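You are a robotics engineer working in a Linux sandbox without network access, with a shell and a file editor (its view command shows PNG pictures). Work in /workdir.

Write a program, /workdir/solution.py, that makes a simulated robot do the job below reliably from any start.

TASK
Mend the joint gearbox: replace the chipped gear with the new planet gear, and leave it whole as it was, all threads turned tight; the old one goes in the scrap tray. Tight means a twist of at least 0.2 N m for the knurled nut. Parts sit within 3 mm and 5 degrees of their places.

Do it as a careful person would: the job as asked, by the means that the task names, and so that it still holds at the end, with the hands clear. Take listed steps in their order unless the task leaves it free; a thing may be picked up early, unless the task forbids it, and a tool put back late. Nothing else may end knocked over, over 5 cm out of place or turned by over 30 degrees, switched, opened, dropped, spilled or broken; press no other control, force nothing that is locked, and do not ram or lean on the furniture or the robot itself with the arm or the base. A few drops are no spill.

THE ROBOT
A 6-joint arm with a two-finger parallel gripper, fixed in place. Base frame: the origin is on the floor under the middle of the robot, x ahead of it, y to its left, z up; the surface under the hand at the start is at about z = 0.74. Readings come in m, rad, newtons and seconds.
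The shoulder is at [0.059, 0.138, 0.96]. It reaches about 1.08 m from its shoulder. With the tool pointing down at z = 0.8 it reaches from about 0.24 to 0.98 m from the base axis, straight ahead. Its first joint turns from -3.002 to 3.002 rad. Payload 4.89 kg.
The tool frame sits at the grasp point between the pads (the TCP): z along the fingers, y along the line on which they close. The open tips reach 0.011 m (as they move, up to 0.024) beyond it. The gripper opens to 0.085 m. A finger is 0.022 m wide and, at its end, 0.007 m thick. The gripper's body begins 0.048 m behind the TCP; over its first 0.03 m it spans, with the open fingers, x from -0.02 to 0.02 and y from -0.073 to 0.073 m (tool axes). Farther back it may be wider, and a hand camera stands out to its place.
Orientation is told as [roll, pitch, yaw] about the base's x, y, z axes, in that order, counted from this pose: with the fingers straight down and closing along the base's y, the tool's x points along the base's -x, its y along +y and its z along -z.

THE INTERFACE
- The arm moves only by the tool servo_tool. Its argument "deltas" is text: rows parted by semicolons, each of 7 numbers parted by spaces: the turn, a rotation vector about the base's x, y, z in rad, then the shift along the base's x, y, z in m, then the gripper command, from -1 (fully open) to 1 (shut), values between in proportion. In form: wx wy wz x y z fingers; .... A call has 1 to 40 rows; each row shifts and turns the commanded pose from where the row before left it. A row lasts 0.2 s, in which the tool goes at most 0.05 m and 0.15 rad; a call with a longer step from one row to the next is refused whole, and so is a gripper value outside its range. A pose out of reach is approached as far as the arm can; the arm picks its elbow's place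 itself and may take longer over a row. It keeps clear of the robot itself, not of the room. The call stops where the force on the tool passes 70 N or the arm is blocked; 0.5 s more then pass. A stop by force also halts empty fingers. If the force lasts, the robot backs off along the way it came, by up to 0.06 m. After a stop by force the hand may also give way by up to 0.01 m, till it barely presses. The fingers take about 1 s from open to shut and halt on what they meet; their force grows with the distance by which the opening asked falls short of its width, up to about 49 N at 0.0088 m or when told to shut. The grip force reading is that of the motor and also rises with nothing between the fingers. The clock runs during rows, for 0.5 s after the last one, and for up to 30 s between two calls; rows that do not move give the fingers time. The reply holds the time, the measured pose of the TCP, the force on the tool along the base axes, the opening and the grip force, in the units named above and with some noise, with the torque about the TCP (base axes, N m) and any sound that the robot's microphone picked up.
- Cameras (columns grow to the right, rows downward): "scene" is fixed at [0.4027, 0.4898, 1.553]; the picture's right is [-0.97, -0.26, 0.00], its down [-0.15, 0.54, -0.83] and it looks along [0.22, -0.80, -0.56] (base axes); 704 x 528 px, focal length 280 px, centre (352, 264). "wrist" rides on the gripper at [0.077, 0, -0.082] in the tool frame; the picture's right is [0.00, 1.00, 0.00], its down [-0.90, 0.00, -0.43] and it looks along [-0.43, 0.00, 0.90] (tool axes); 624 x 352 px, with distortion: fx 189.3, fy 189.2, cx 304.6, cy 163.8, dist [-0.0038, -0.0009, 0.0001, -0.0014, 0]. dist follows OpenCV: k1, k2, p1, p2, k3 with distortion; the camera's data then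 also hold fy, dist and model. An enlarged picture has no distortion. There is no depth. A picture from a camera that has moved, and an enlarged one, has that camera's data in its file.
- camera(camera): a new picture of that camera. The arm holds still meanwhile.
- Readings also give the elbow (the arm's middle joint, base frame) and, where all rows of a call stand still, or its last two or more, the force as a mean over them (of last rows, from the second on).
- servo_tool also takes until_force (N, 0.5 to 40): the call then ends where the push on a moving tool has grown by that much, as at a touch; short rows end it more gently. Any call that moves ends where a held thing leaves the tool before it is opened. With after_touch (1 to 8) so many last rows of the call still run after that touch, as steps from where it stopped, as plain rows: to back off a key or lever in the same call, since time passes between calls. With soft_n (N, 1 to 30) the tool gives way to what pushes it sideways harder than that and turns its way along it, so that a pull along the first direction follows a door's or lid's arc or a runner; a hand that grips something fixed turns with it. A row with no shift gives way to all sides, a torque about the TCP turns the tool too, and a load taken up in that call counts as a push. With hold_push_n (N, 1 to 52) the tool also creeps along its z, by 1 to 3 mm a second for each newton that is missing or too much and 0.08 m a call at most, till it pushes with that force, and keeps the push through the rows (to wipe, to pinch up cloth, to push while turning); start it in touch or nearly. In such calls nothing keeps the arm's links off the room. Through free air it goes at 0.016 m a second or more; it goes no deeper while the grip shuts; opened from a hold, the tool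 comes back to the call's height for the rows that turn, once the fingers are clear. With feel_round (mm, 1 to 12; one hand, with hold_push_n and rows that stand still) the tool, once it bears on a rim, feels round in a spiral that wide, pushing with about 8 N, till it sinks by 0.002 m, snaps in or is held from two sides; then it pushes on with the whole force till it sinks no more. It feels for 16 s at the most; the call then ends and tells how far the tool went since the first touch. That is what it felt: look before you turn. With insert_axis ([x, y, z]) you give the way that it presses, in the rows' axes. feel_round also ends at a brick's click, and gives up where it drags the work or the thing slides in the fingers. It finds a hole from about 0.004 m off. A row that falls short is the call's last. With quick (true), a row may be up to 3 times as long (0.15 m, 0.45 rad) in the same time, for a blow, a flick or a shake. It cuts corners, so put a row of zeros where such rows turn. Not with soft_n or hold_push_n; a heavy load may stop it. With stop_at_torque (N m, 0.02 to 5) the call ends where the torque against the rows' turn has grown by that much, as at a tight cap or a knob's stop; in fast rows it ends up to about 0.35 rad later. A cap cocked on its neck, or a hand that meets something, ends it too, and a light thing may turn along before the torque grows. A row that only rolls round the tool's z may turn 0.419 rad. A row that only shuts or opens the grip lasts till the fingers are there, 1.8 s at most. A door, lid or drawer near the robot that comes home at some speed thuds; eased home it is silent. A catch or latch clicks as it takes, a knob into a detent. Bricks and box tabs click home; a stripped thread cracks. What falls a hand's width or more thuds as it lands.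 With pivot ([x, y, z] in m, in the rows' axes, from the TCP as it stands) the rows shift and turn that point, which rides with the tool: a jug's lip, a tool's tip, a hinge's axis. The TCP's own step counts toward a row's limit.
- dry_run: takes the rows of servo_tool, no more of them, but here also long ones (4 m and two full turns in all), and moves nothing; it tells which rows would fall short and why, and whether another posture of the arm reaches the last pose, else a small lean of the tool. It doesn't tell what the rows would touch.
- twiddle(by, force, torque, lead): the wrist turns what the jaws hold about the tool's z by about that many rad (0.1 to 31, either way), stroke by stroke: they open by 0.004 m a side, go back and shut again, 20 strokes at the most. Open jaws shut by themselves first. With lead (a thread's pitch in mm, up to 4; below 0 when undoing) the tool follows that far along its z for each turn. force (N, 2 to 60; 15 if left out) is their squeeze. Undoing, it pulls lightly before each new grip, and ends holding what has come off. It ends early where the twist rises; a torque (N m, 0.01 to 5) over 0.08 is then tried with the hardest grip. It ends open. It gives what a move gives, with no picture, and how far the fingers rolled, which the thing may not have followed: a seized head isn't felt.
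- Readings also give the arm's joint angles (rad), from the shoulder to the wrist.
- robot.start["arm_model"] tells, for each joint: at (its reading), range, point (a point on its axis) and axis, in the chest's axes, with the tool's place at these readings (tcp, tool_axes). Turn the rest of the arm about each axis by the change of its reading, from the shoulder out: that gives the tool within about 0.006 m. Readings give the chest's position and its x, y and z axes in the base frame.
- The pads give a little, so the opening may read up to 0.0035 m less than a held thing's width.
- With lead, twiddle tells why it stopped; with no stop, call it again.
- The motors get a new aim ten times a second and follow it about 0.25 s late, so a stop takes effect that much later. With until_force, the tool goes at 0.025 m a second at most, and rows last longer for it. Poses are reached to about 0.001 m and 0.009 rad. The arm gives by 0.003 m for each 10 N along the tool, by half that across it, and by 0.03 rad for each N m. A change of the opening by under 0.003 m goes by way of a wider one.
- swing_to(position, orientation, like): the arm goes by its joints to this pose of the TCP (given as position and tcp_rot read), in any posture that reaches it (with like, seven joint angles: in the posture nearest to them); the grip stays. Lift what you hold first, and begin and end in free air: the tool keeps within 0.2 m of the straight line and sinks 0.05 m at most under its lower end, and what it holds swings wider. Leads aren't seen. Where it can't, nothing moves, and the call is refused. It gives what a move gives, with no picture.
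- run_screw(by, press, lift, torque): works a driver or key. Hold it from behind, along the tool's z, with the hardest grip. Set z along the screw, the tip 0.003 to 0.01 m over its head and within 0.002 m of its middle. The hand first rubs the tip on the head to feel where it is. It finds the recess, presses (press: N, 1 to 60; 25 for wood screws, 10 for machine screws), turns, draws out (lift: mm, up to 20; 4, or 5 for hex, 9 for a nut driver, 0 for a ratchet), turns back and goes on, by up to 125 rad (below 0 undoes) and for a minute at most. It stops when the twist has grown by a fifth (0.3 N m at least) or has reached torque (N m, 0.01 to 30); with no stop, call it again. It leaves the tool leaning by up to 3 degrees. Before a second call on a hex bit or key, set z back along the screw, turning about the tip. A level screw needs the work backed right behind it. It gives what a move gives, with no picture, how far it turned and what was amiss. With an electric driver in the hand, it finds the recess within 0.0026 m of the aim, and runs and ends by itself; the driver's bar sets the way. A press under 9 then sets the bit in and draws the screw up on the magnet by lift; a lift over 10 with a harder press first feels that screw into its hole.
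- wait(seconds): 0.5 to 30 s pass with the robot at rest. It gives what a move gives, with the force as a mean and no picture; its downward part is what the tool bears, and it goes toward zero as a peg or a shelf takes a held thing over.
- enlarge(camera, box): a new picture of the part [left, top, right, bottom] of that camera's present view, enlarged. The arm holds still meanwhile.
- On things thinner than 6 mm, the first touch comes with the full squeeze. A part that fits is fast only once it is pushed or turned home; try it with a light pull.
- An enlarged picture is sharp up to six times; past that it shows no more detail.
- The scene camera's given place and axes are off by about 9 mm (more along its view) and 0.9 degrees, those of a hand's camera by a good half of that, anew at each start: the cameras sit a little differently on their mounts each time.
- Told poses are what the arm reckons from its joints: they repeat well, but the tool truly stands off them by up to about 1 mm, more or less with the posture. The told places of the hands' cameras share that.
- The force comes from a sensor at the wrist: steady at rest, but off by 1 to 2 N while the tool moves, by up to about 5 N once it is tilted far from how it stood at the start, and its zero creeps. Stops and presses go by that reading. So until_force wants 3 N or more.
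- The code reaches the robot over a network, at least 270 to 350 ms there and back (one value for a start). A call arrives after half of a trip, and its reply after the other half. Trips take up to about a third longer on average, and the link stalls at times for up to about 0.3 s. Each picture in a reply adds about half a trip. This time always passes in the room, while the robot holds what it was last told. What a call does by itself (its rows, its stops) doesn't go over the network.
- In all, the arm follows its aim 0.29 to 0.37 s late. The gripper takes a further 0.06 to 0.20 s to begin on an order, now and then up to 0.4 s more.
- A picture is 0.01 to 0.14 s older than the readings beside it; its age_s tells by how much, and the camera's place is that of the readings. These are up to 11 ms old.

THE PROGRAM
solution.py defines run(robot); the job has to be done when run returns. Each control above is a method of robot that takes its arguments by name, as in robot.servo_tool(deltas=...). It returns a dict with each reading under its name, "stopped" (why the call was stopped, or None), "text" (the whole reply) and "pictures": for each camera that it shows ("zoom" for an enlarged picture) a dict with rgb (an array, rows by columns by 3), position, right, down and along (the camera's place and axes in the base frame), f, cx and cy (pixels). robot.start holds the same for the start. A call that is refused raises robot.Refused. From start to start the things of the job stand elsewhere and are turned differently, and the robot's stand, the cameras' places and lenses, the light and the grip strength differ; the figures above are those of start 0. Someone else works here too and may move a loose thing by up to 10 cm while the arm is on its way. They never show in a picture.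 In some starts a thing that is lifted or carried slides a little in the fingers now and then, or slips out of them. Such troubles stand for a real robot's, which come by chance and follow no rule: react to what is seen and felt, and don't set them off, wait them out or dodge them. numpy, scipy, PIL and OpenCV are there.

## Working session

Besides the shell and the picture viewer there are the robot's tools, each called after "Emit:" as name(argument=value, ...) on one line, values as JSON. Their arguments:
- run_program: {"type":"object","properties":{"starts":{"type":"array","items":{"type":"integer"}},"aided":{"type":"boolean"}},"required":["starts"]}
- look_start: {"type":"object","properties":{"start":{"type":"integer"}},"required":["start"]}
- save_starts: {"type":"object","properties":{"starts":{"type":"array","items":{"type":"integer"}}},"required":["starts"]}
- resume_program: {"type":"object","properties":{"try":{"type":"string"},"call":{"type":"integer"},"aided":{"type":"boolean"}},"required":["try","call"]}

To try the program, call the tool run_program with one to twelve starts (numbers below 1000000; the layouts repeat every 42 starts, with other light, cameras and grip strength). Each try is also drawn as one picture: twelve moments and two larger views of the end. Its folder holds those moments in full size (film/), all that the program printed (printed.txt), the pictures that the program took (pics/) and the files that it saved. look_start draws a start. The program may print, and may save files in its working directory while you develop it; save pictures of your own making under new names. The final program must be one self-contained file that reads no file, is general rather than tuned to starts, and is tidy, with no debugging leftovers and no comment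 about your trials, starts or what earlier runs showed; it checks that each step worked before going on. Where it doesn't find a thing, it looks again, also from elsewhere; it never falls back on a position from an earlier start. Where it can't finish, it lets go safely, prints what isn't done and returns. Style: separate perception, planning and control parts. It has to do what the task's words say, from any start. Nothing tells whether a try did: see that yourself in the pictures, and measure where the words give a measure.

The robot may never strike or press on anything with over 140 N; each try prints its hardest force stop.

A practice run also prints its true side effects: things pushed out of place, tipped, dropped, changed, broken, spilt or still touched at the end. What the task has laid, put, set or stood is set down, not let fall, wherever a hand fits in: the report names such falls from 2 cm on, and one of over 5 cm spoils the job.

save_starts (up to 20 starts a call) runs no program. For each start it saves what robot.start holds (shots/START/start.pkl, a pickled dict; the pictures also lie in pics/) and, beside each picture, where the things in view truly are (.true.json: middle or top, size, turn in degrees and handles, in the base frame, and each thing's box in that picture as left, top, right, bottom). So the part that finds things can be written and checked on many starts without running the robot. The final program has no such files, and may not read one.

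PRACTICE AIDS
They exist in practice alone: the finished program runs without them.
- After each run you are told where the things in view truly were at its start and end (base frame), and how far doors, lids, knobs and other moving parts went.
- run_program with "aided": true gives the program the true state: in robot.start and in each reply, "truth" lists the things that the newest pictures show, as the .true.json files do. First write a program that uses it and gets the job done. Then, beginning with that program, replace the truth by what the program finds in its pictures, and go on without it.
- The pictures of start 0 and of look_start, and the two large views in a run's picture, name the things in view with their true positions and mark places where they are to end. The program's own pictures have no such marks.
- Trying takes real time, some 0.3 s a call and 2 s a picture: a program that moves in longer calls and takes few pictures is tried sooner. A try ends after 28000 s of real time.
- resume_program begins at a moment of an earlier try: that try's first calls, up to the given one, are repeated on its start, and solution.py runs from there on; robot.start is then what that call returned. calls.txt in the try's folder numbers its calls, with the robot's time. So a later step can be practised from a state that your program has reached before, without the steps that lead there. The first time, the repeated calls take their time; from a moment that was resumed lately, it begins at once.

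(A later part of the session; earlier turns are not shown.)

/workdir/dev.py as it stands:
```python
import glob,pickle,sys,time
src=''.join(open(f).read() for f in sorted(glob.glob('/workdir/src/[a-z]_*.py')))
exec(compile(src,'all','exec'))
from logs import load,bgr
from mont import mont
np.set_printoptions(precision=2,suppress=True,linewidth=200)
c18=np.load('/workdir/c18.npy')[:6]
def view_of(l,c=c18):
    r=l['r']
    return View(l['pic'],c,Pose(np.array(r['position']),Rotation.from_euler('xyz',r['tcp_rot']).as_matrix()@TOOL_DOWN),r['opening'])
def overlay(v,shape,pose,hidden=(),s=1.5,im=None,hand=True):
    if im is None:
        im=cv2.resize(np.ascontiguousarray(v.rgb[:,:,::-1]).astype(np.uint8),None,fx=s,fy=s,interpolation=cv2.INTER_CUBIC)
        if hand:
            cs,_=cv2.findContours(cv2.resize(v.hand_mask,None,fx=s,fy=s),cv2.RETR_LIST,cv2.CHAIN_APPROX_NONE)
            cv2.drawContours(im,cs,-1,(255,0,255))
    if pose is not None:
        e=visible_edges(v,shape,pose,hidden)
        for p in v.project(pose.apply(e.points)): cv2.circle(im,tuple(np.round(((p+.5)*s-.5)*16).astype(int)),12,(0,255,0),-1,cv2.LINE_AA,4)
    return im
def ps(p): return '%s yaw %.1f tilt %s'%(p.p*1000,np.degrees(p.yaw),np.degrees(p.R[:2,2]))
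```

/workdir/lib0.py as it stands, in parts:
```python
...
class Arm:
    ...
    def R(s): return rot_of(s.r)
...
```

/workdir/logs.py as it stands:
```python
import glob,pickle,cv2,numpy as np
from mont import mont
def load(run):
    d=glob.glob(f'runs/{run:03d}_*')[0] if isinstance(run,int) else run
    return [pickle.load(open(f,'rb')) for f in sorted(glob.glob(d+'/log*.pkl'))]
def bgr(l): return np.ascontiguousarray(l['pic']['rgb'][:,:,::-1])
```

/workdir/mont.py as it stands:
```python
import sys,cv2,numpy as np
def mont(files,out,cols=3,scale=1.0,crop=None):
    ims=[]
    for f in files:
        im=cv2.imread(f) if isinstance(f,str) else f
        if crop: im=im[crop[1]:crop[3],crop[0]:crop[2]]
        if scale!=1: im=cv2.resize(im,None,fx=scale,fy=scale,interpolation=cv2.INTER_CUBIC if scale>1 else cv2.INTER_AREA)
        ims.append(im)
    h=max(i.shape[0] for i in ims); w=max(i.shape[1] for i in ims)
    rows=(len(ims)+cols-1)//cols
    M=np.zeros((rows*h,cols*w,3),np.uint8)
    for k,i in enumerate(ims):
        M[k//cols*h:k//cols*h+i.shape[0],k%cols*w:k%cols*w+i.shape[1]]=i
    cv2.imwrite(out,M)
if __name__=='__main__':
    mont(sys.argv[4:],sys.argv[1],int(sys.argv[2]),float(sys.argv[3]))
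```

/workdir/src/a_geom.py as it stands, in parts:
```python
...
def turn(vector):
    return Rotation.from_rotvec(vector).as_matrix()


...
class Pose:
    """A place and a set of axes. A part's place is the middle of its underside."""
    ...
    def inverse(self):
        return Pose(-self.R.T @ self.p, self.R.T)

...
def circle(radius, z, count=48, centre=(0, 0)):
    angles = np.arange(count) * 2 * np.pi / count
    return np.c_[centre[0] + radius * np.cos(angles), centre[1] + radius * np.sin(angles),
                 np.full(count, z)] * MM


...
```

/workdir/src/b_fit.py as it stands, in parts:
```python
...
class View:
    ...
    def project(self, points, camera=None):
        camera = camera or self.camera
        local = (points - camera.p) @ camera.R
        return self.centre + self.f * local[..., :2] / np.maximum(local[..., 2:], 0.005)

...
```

View /workdir/v/a.png

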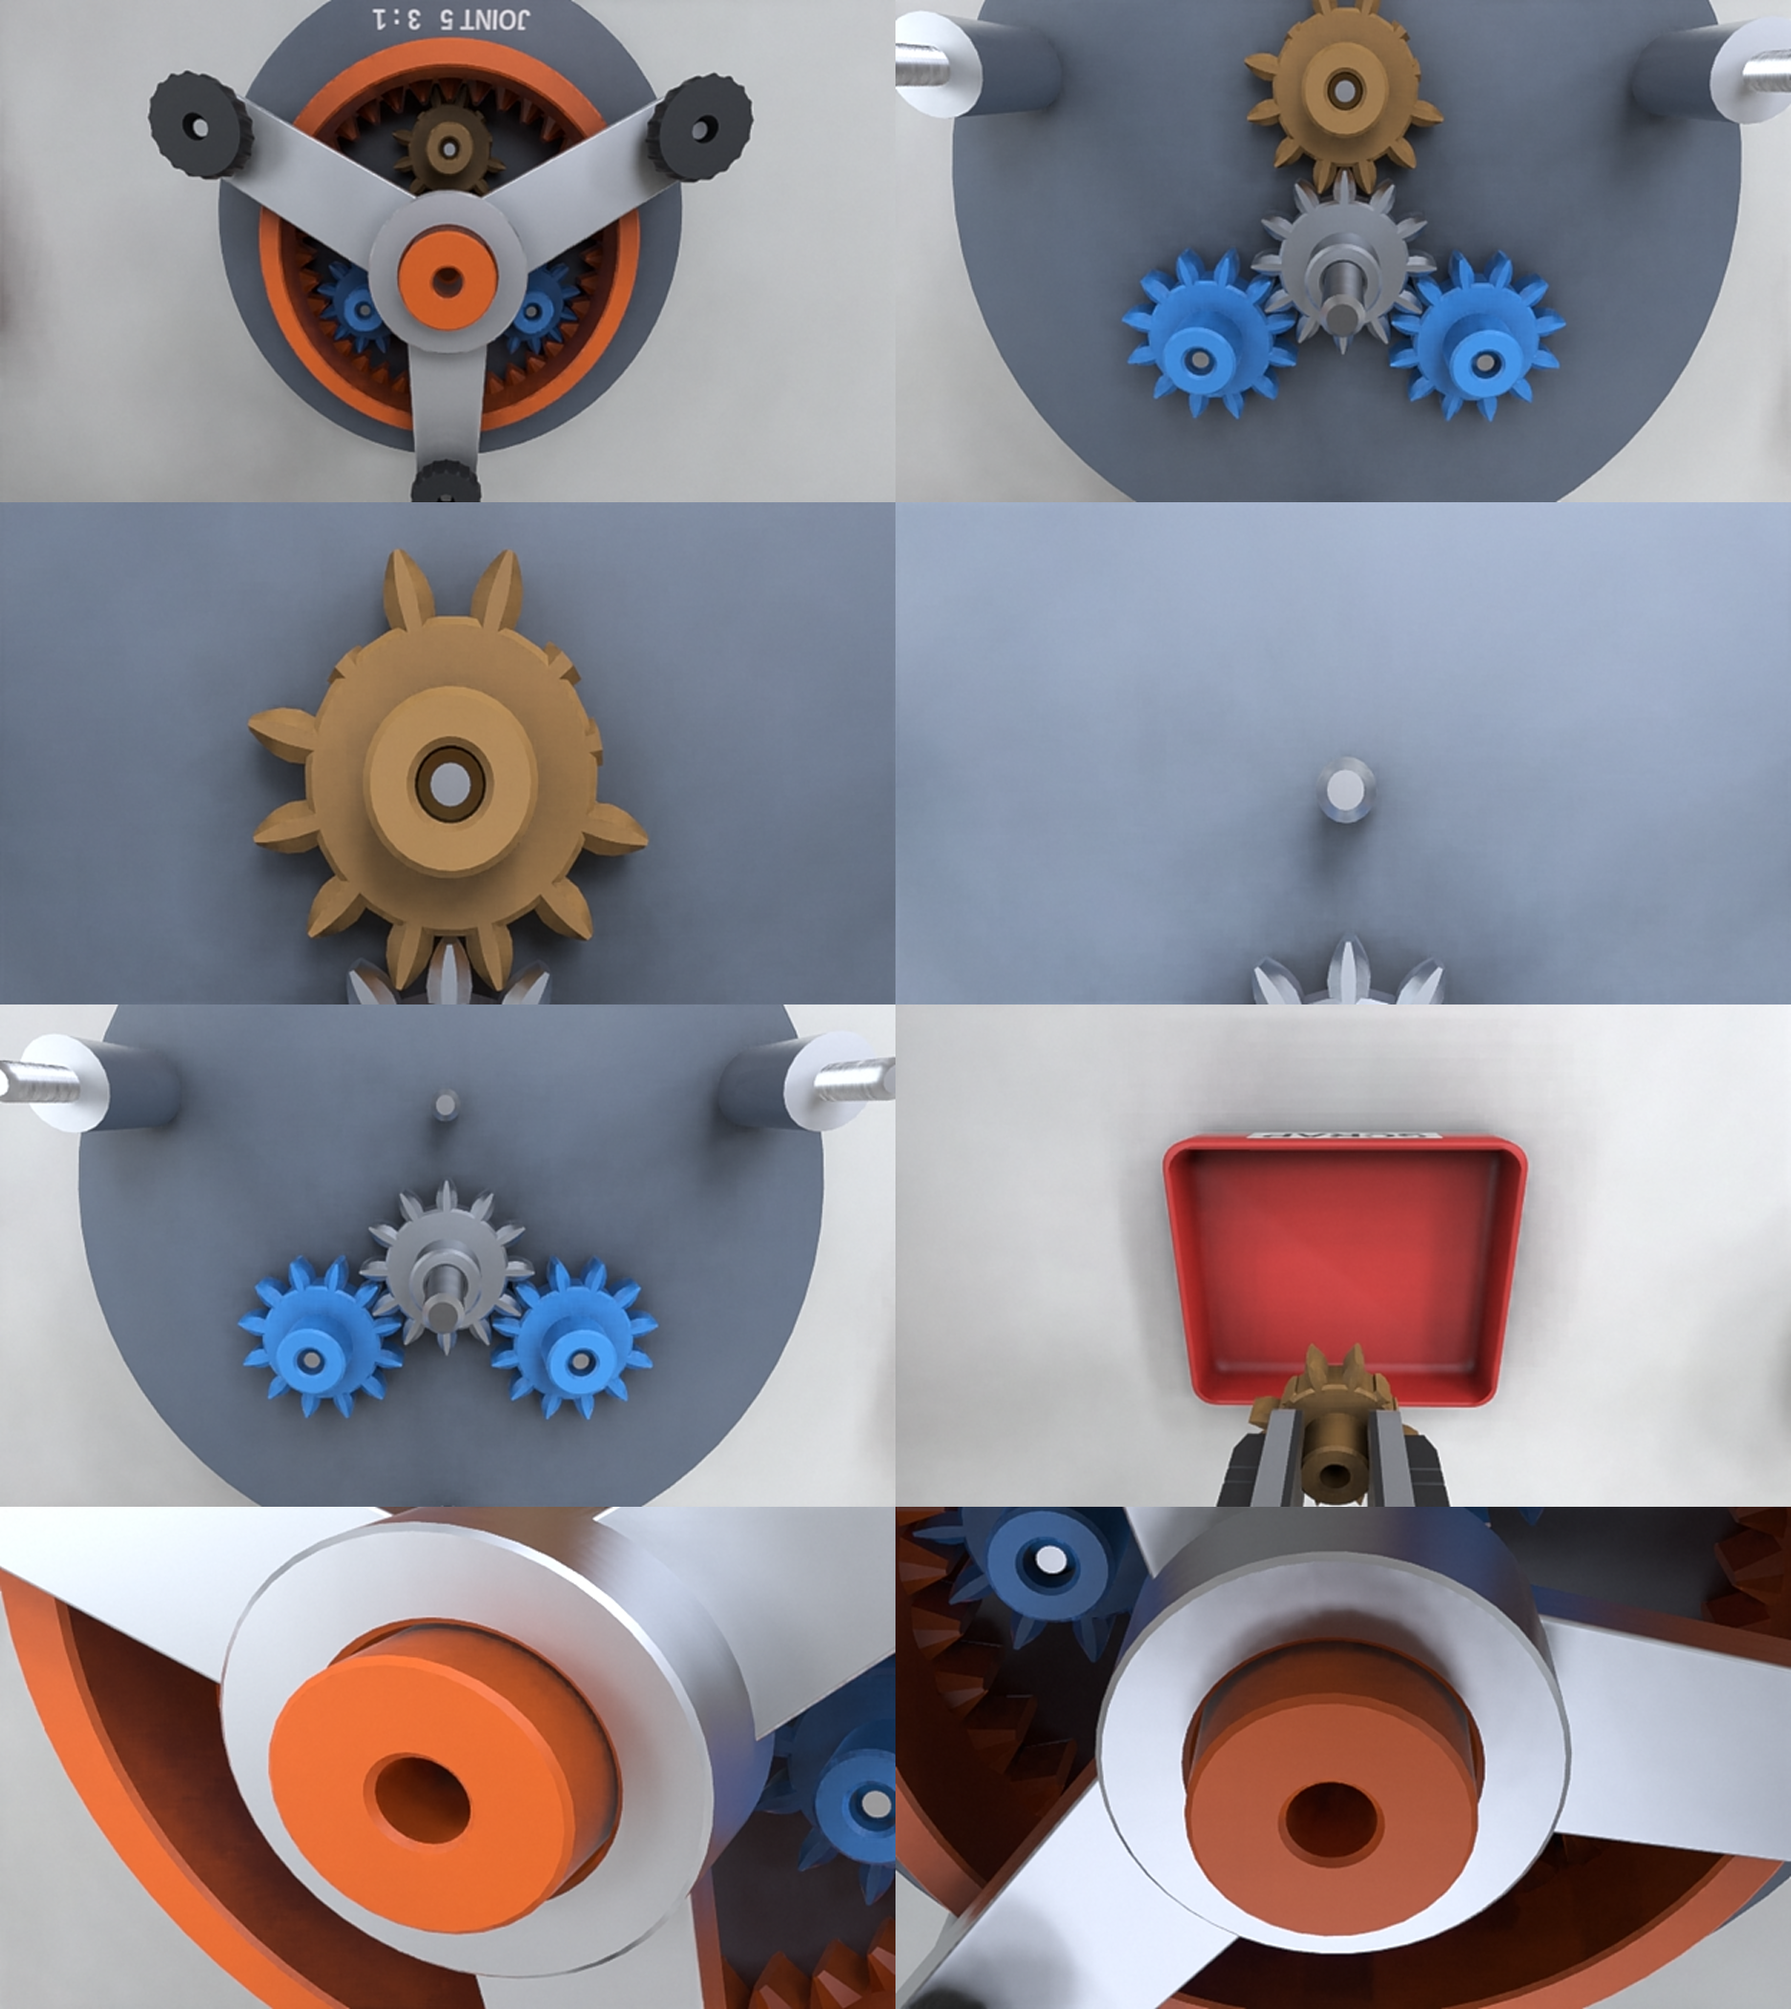

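```bash
cd /workdir && python3 - <<'EOF'
from dev import *
import json
ims=[]
for s in range(20):
    r=pickle.load(open(f'shots/{s}/start.pkl','rb'))
    w=r['pictures']['wrist']; T=Pose(np.array(r['position']),Rotation.from_euler('xyz',r['tcp_rot']).as_matrix()@TOOL_DOWN)
    cam=T.inverse()@Pose(np.array(w['position']),np.stack([w[k] for k in('right','down','along')],1))
    th={}
    for c in('scene','wrist'):
        for t in json.load(open(f'shots/{s}/pics/000_{c}.true.json'))['things']:
            if t['name']=='planet gear' and t['centre'][2]>0.78: continue
            th[t['name']]=np.array(t.get('centre',t.get('top')))
    C=th.get('ring gear',np.zeros(3))
    print(s,T.p,np.array(r['tcp_rot']),'cam',cam.p*1000,cam.R[:,2],'f %.0f'%w['f'],w['rgb'].shape[:2],np.array(w.get('dist',[0]))[:2]*100,'C',C[:2],'gear',(th.get('planet gear',C)-C)[:2]*1000,'tray',(th.get('scrap',C)-C)[:2]*1000,'sh',np.array(r['arm_model']['joints'][0]['point'] if 'joints' in r['arm_model'] else 0), r['joint angles'][0])
    ims.append(np.ascontiguousarray(w['rgb'][:,:,::-1]))
mont(ims,'v/a.png',4,0.75)
print(r['arm_model']); print({k:v for k,v in r.items() if k not in('pictures','arm_model')})
EOF
grep -n "^t " runs/007_start18/printed.txt | sed -n 28,60p | cut -c1-200
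```

```text
0 [0.54 0.14 1.05] [0. 0. 0.] cam [ 76.6   0.1 -81.4] [-0.43  0.    0.9 ] f 189 (352, 624) [-0.38 -0.09] C [0.79 0.08] gear [-67. 116.] tray [  -5. -305.] sh 0 0.009
1 [ 0.58 -0.23  1.09] [0. 0. 0.] cam [ 76.8   0.3 -81. ] [-0.43 -0.    0.9 ] f 189 (352, 624) [-0.38 -0.09] C [0.74 0.18] gear [-102.  -42.] tray [  23. -185.] sh 0 -0.663
2 [0.53 0.18 1.04] [0. 0. 0.] cam [ 76.76  -0.2  -81.15] [-0.43 -0.    0.9 ] f 189 (352, 624) [-0.38 -0.09] C [0.79 0.08] gear [0. 0.] tray [ -49. -236.] sh 0 0.106
3 [ 0.46 -0.19  1.08] [0. 0. 0.] cam [ 76.5   0.2 -81.3] [-0.43 -0.    0.9 ] f 189 (352, 624) [-0.38 -0.09] C [0.64 0.23] gear [ -91. -110.] tray [  41. -209.] sh 0 -0.745
4 [ 0.47 -0.14  1.07] [0. 0. 0.] cam [ 77.03  -0.28 -81.19] [-0.43 -0.    0.9 ] f 189 (352, 624) [-0.38 -0.09] C [0.69 0.28] gear [ 44. 137.] tray [ -53. -241.] sh 0 -0.646
5 [0.34 0.43 1.04] [0. 0. 0.] cam [ 76.9   0.3 -81.3] [-0.43  0.    0.9 ] f 189 (352, 624) [-0.38 -0.09] C [0.64 0.28] gear [ 52. 180.] tray [ -46. -174.] sh 0 0.73
6 [0.6  0.05 1.05] [0. 0. 0.] cam [ 76.5  -0.4 -81.4] [-0.43  0.    0.9 ] f 189 (352, 624) [-0.38 -0.09] C [0.79 0.08] gear [-112.   62.] tray [  -5. -306.] sh 0 -0.154
7 [ 0.49 -0.28  1.07] [0. 0. 0.] cam [ 76.5  -0.2 -81.2] [-0.43  0.    0.9 ] f 189 (352, 624) [-0.38 -0.09] C [0.64 0.23] gear [-101. -148.] tray [  -5. -306.] sh 0 -0.841
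8 [0.42 0.44 1.1 ] [0. 0. 0.] cam [ 77.    0.1 -81.7] [-0.43  0.    0.9 ] f 189 (352, 624) [-0.38 -0.09] C [0.79 0.13] gear [-146. -158.] tray [  -5. -306.] sh 0 0.642
9 [0.43 0.27 1.1 ] [ 0. -0.  0.] cam [ 76.54  -0.2  -81.35] [-0.43 -0.    0.9 ] f 189 (352, 624) [-0.38 -0.09] C [0.69 0.13] gear [-109. -285.] tray [  79. -154.] sh 0 0.339
10 [0.43 0.24 1.13] [ 0. -0.  0.] cam [ 77.24   0.05 -81.15] [-0.43  0.    0.9 ] f 189 (352, 624) [-0.38 -0.09] C [0.79 0.23] gear [-107.  -57.] tray [  -5. -305.] sh 0 0.257
11 [0.53 0.06 1.08] [0. 0. 0.] cam [ 76.9   0.3 -81.2] [-0.43  0.    0.9 ] f 189 (352, 624) [-0.38 -0.09] C [0.74 0.23] gear [-67. -90.] tray [ -55. -216.] sh 0 -0.169
12 [ 0.41 -0.18  1.03] [-0.  0.  0.] cam [ 76.4    0.12 -81.3 ] [-0.43  0.    0.9 ] f 189 (352, 624) [-0.38 -0.09] C [0.69 0.23] gear [-110.   -4.] tray [ -78. -148.] sh 0 -0.82
13 [0.55 0.17 1.13] [0. 0. 0.] cam [ 76.5   0.2 -81.6] [-0.43  0.    0.9 ] f 189 (352, 624) [-0.38 -0.09] C [0.74 0.13] gear [  46. -176.] tray [  -5. -306.] sh 0 0.075
14 [ 0.56 -0.08  1.11] [0. 0. 0.] cam [ 76.8   0.5 -81.5] [-0.43 -0.    0.9 ] f 189 (352, 624) [-0.38 -0.09] C [0.74 0.13] gear [-111.   45.] tray [  -5. -305.] sh 0 -0.426
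15 [0.42 0.42 1.09] [0. 0. 0.] cam [ 76.9   -0.24 -81.5 ] [-0.43 -0.    0.9 ] f 189 (352, 624) [-0.38 -0.09] C [0.74 0.18] gear [ -16. -125.] tray [  -5. -305.] sh 0 0.616
16 [ 0.56 -0.04  1.09] [0. 0. 0.] cam [ 76.5   0.2 -81.3] [-0.43 -0.    0.9 ] f 189 (352, 624) [-0.38 -0.09] C [0.79 0.23] gear [-207.   51.] tray [-152. -100.] sh 0 -0.344
17 [0.52 0.19 1.08] [0. 0. 0.] cam [ 76.7  -0.3 -81. ] [-0.43  0.    0.9 ] f 189 (352, 624) [-0.38 -0.09] C [0.69 0.08] gear [-118.  -25.] tray [ -84. -172.] sh 0 0.12
18 [0.56 0.01 1.03] [0. 0. 0.] cam [ 76.4   0.  -81.6] [-0.43 -0.    0.9 ] f 189 (352, 624) [-0.38 -0.09] C [0.64 0.28] gear [-236.  -97.] tray [  -5. -305.] sh 0 -0.258
19 [0.57 0.26 1.07] [ 0. -0. -0.] cam [ 76.74  -0.45 -81.45] [-0.43  0.    0.9 ] f 189 (352, 624) [-0.38 -0.09] C [0.79 0.18] gear [ -16. -158.] tray [  -5. -305.] sh 0 0.237
{'at': [0.23771, 0.16738, 0.0, 1.57481, 1.74323, 1.5708, 0.23894], 'range': [[-2.96706, 2.96706], [-1.65806, 1.95477], [0.0, 0.0], [0.03491, 2.86234], [-1.15192, 4.76475], [-2.96706, 2.96706], [-3.05433, 3.05433]], 'point': [[0.06, 0.0, 0.0], [0.0275, 0.1341, 0.0], [0.0275, 0.1341, 0.0], [0.1272, 0.0235, 0.4191], [0.5026, 0.1144, 0.3522], [0.4727, 0.2379, 0.3522], [0.57, 0.2614, 0.2523]], 'axis': [[0.0, 0.0, 1.0], [-0.2355, 0.9719, 0.0], [0.0, 0.0, 0.0], [-0.2355, 0.9719, 0.0], [0.2355, -0.9719, 0.0], [-0.9719, -0.2355, -0.001], [0.001, 0.0003, -1.0]], 'slides': [False, False, False, False, False, False, False], 'tcp': [0.5701, 0.2615, 0.1103], 'tool_axes': [[-1.0, 0.0012, -0.001], [0.0012, 1.0, 0.0003], [0.001, 0.0003, -1.0]]}
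{'stopped': None, 'text': 'time: 0.0\nposition: [0.5702, 0.2616, 1.0703]\ntcp_rot: [0.0, -0.002, -0.002]\ncontact_force: [0.0, 0.0, 0.0]\ntorque: [0.0, 0.0, 0.0]\nopening: 0.0853\ngrasp_force: 0.1\njoint angles: [0.237, 0.168, 0.0, 1.574, 1.744, 1.571, 0.239]\nelbow: [0.127, 0.0228, 1.3791]\nchest position: [-0.0002, -0.0, 0.96]\nchest axes: [[1.0, 0.0, 0.0], [0.0, 1.0, 0.0], [0.0, 0.0, 1.0]]', 'time': 0.0, 'position': [0.5702, 0.2616, 1.0703], 'tcp_rot': [0.0, -0.002, -0.002], 'contact_force': [0.0, 0.0, 0.0], 'torque': [0.0, 0.0, 0.0], 'opening': 0.0853, 'grasp_force': 0.1, 'joint angles': [0.237, 0.168, 0.0, 1.574, 1.744, 1.571, 0.239], 'elbow': [0.127, 0.0228, 1.3791], 'chest position': [-0.0002, -0.0, 0.96], 'chest axes': [[1.0, 0.0, 0.0], [0.0, 1.0, 0.0], [0.0, 0.0, 1.0]]}
28:t 87.9 p [0.5998, 0.2092, 0.8711] e [-0.2  0.2  0.9] rot [-0.002, 0.004, 2.983] F [3.6, 0.0, -0.7] T [0.03, 0.0, -0.02] o 0.026 14.7 
29:t 92.3 p [0.5993, 0.2092, 0.8706] e [-0.7  0.2  0.5] rot [-0.005, -0.002, -2.714] F [0.1, 0.1, -0.8] T [-0.01, 0.0, 0.01] o 0.034 0.0 
30:t 96.8 p [0.5992, 0.2091, 0.8716] e [-0.8  0.1  0.5] rot [-0.005, 0.0, 2.988] F [-0.6, 2.9, -0.4] T [-0.02, -0.09, -0.02] o 0.0256 14.7 
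31:t 98.6 p [0.5992, 0.2091, 0.8716] e [-0.8  0.1  0. ] rot [-0.005, 0.0, 2.986] F [-0.8, 0.7, -1.0] T [-0.04, -0.09, 0.02] o 0.0256 14.2 stopped in row 4: the force on the tool changed by as much a
35:t 103.8 p [0.5993, 0.2088, 0.871] e [-0.7 -0.2 -0. ] rot [-0.004, 0.002, -2.721] F [-0.5, -0.2, -0.4] T [0.03, -0.09, -0.01] o 0.0336 0.0 
36:t 108.4 p [0.5992, 0.2093, 0.8718] e [-0.8  0.3 -0.2] rot [-0.004, -0.002, 2.988] F [-1.1, 0.0, 0.2] T [0.08, -0.14, -0.03] o 0.0252 14.4 
37:t 110.2 p [0.5992, 0.2093, 0.8718] e [-0.8  0.3  0. ] rot [-0.004, -0.002, 2.986] F [-1.1, -0.4, 0.2] T [0.05, -0.1, 0.0] o 0.0252 14.6 stopped in row 5: the force on the tool changed by as much a
41:t 115.1 p [0.5993, 0.2092, 0.8719] e [-0.7  0.2 -0. ] rot [0.0, -0.004, -2.716] F [-0.6, -0.1, -0.6] T [0.04, -0.1, 0.0] o 0.0344 0.1 
42:t 119.5 p [0.5994, 0.2089, 0.8736] e [-0.6 -0.1  0.7] rot [-0.004, -0.004, 2.986] F [0.4, -0.4, -0.4] T [0.06, 0.02, 0.0] o 0.0252 13.4 
43:t 121.9 p [0.5995, 0.2089, 0.879] e [-0.5 -0.1  0.1] rot [-0.004, -0.002, 2.986] F [-0.4, -0.2, -0.9] T [0.03, -0.06, -0.02] o 0.0252 13.6 
47:t 123.9 p [0.5994, 0.2089, 0.8789] e [-0.6 -0.1 -0. ] rot [-0.004, -0.002, 2.986] F [-0.4, -0.2, -1.0] T [0.04, -0.07, -0.03] o 0.0252 36.5 mean force: [-0.32, -0.16, -1.03]
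48:t 125.5 p [0.5992, 0.2089, 0.8937] e [-0.8 -0.1  0.8] rot [-0.004, -0.002, 2.986] F [-0.2, 0.6, -0.4] T [-0.07, -0.05, -0.01] o 0.0252 37.1 
49:t 128.1 p [0.5992, 0.2088, 0.8937] e [-0.8 -0.2  0.8] rot [-0.002, 0.0, 0.003] F [-0.7, 0.2, 0.2] T [0.01, -0.12, 0.0] o 0.0252 37.1 
50:t 129.3 p [0.5992, 0.2089, 0.9009] e [-0.8 -0.1  0.9] rot [-0.002, 0.0, 0.003] F [-0.5, -1.0, -0.1] T [0.16, -0.09, -0.01] o 0.0252 36.9 
51:t 131.2 p [0.4793, 0.2567, 0.9007] e [-0.7 -0.3  0.7] rot [-0.002, 0.0, 0.003] F [0.2, 0.3, -1.3] T [-0.04, 0.01, 0.0] o 0.0252 36.5 
52:t 133.0 p [0.479, 0.2566, 0.776] e [-1.  -0.4  1. ] rot [-0.002, -0.001, 0.003] F [-0.5, 0.2, 0.2] T [-0.02, -0.08, 0.02] o 0.0252 37.1 
53:t 136.0 p [0.4791, 0.2565, 0.7669] e [-0.9 -0.5  0. ] rot [-0.002, 0.0, 0.003] F [-0.1, 0.2, -0.2] T [-0.02, 0.0, 0.0] o 0.0252 36.4 stopped in row 7: the force on the tool changed by as much a
54:t 137.6 p [0.4792, 0.2566, 0.7669] e [-0.8 -0.4  0. ] rot [-0.002, 0.0, 0.003] F [0.0, 0.7, -0.5] T [-0.09, 0.0, -0.01] o 0.0392 0.1 mean force: [0.1, 0.53, -0.5]
55:t 139.6 p [0.4794, 0.2564, 0.8174] e [-0.6 -0.6  0.4] rot [-0.002, -0.001, 0.003] F [-0.5, -0.3, 0.6] T [0.07, -0.1, -0.01] o 0.0852 0.1 
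56:t 141.7 p [0.4792, 0.2564, 0.9003] e [-0.8 -0.6  0.3] rot [-0.002, -0.001, 0.003] F [-0.3, 0.0, -0.2] T [0.0, -0.04, -0.02] o 0.0852 0.1 
57:t 142.9 p [0.4792, 0.2564, 0.8999] e [-0.8 -0.6 -0.1] rot [-0.002, -0.001, 0.003] F [-0.4, -0.4, 0.3] T [0.06, -0.06, -0.01] o 0.0852 0.1 mean force: [-0.64, -0.44, 0.33]
58:t 145.1 p [0.7187, 0.2762, 0.9002] e [-0.3 -0.8  0.2] rot [-0.003, 0.0, 0.003] F [0.0, 0.3, 0.0] T [-0.04, -0.01, -0.01] o 0.0368 0.0 
59:t 146.9 p [0.718, 0.2765, 0.8666] e [-1.  -0.5  0.1] rot [-0.002, -0.001, 0.003] F [-0.8, -0.5, -0.1] T [0.08, -0.13, 0.01] o 0.0364 0.0 
60:t 149.2 p [0.7181, 0.2764, 0.8664] e [-0.9 -0.6 -0.1] rot [-0.002, 0.0, -2.648] F [-0.2, 0.1, -0.4] T [-0.01, -0.03, 0.0] o 0.0368 0.1 
61:t 152.0 p [0.7179, 0.2767, 0.8666] e [-1.1 -0.3  0.1] rot [-0.003, 0.001, -2.546] F [-1.6, 0.5, 0.3] T [-0.09, -0.18, -0.03] o 0.026 38.7 
62:t 154.0 p [0.718, 0.2766, 0.8667] e [-1.  -0.4  0.2] rot [-0.004, -0.002, -2.447] F [-0.6, -0.2, -0.2] T [0.11, -0.09, -0.04] o 0.026 38.9 
63:t 156.3 p [0.7183, 0.2764, 0.8667] e [-0.7 -0.6  0.2] rot [-0.004, -0.002, -2.145] F [0.0, -0.3, 0.5] T [0.03, -0.04, -0.01] o 0.026 38.5 
64:t 160.2 p [0.7174, 0.2775, 0.8676] e [-1.6  0.5  0.1] rot [-0.003, -0.002, 3.06] F [0.1, 2.4, 0.1] T [-0.03, 0.12, -0.04] o 0.026 38.9 
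65:t 164.8 p [0.7182, 0.2762, 0.8676] e [-0.8 -0.8  0.2] rot [-0.002, 0.005, -2.646] F [-1.3, 0.1, -0.2] T [0.0, -0.18, 0.0] o 0.0344 0.1 
66:t 169.4 p [0.7182, 0.2776, 0.8685] e [-0.8  0.6  0.1] rot [-0.002, -0.002, 3.061] F [-0.4, 3.6, 0.1] T [-0.07, -0.01, -0.06] o 0.026 16.8 
67:t 173.8 p [0.7185, 0.2764, 0.8683] e [-0.5 -0.6 -0. ] rot [-0.002, -0.004, -2.646] F [-0.4, 0.1, -0.6] T [-0.01, -0.06, -0.02] o 0.034 0.0 
68:t 178.4 p [0.718, 0.2775, 0.8692] e [-1.   0.5 -0.1] rot [-0.003, 0.0, 3.056] F [-0.8, 2.7, -0.9] T [0.07, -0.07, -0.04] o 0.0256 14.2 
69:t 182.7 p [0.7185, 0.2762, 0.8694] e [-0.5 -0.8  0.2] rot [-0.004, -0.002, -2.648] F [-0.2, 0.5, -0.8] T [-0.06, -0.03, -0.02] o 0.034 0.0 
```

View /workdir/v/a.png

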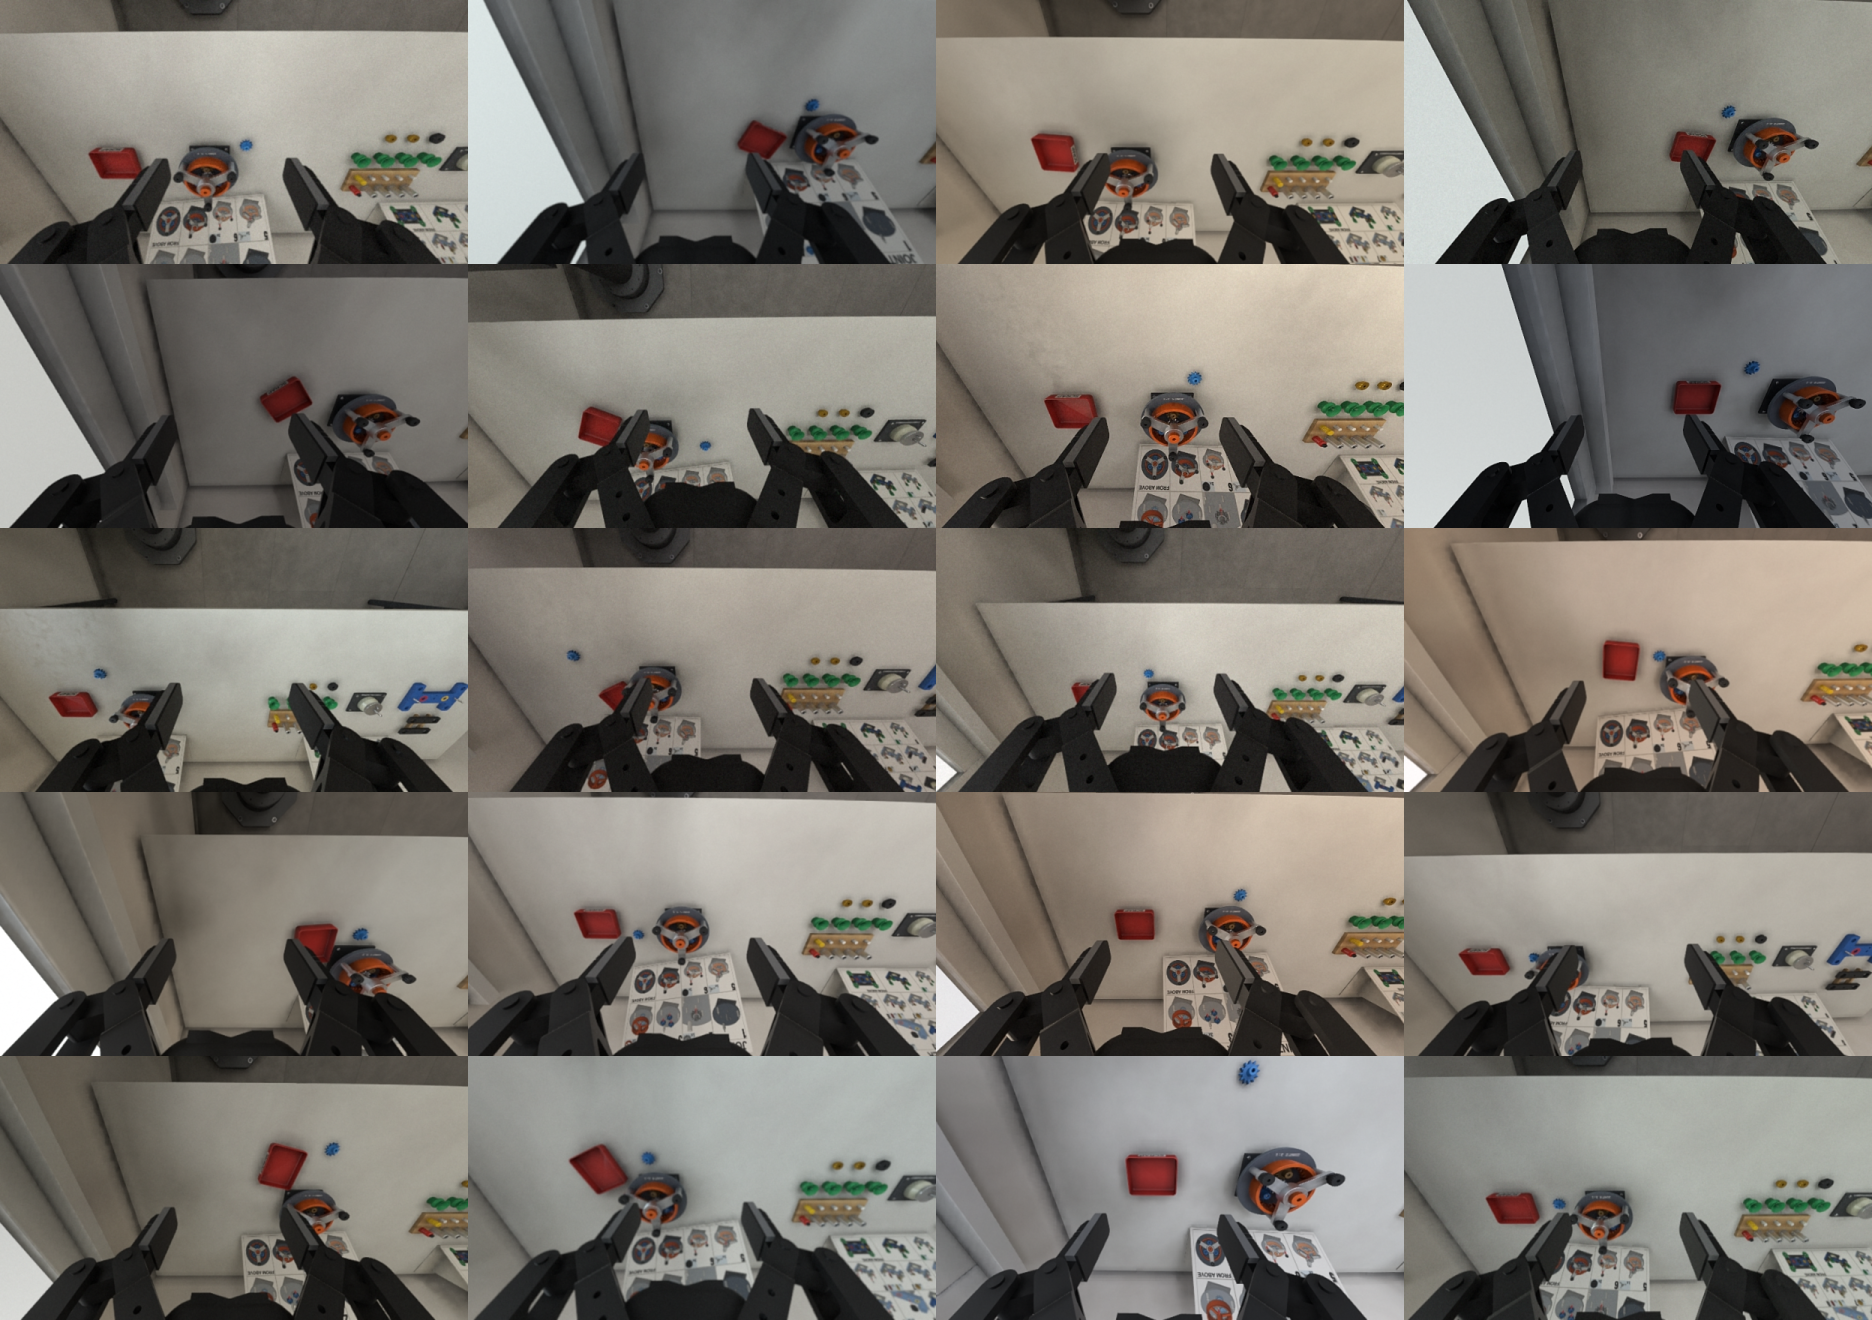

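```bash
cd /workdir && python3 - <<'EOF'
from dev import *
A=load(7);B=load(8)
def rect(v,c,z,half,px):
    g=np.linspace(-half,half,px); X,Y=np.meshgrid(g,g)
    P=np.stack([c[0]+Y,c[1]+X,np.full_like(X,z)],-1)
    uv=v.project(P).astype(np.float32)
    im=cv2.remap(v.rgb[:,:,::-1].copy(),uv[...,0],uv[...,1],cv2.INTER_CUBIC)
    return np.clip(im,0,255).astype(np.uint8)
def ring(im,r,half,col=(0,255,0)):
    n=im.shape[0]; cv2.circle(im,(int((n-1)/2*16),)*2,int(r/half*(n-1)/2*16),col,1,cv2.LINE_AA,4)
ims=[]
for l,c,z in((A[14],(0.60028,0.20887),0.856),(A[19],(0.47827,0.25648),0.756),(A[14],(0.60028,0.20887),0.846)):
    im=rect(view_of(l),c,z,0.016,600); im=(255*(im/255.)**0.5).astype(np.uint8)
    for r in(0.0033,0.0113,0.0125): ring(im,r,0.016)
    ims.append(im)
for l,c,z in((A[39],(0.67,0.517),0.772),(A[36],(0.64,0.2772),0.830),(A[38],(0.6696,0.5172),0.779)):
    im=rect(view_of(l),c,z,0.07,600)
    for r in(0.014,0.056,0.064): ring(im,r,0.07)
    for k in range(3):
        for s in(-1,1):
            P=np.array([[0.015,s*0.005,0],[0.056,s*0.005,0]])@turn(UP*k*THIRD).T
            q=((P[:,[1,0]]/0.07+1)*299.5).astype(int); cv2.line(im,tuple(q[0]),tuple(q[1]),(0,255,0))
    ims.append(im)
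mont(ims,'v/a.png',3)
EOF
```

```text
(no output)
```

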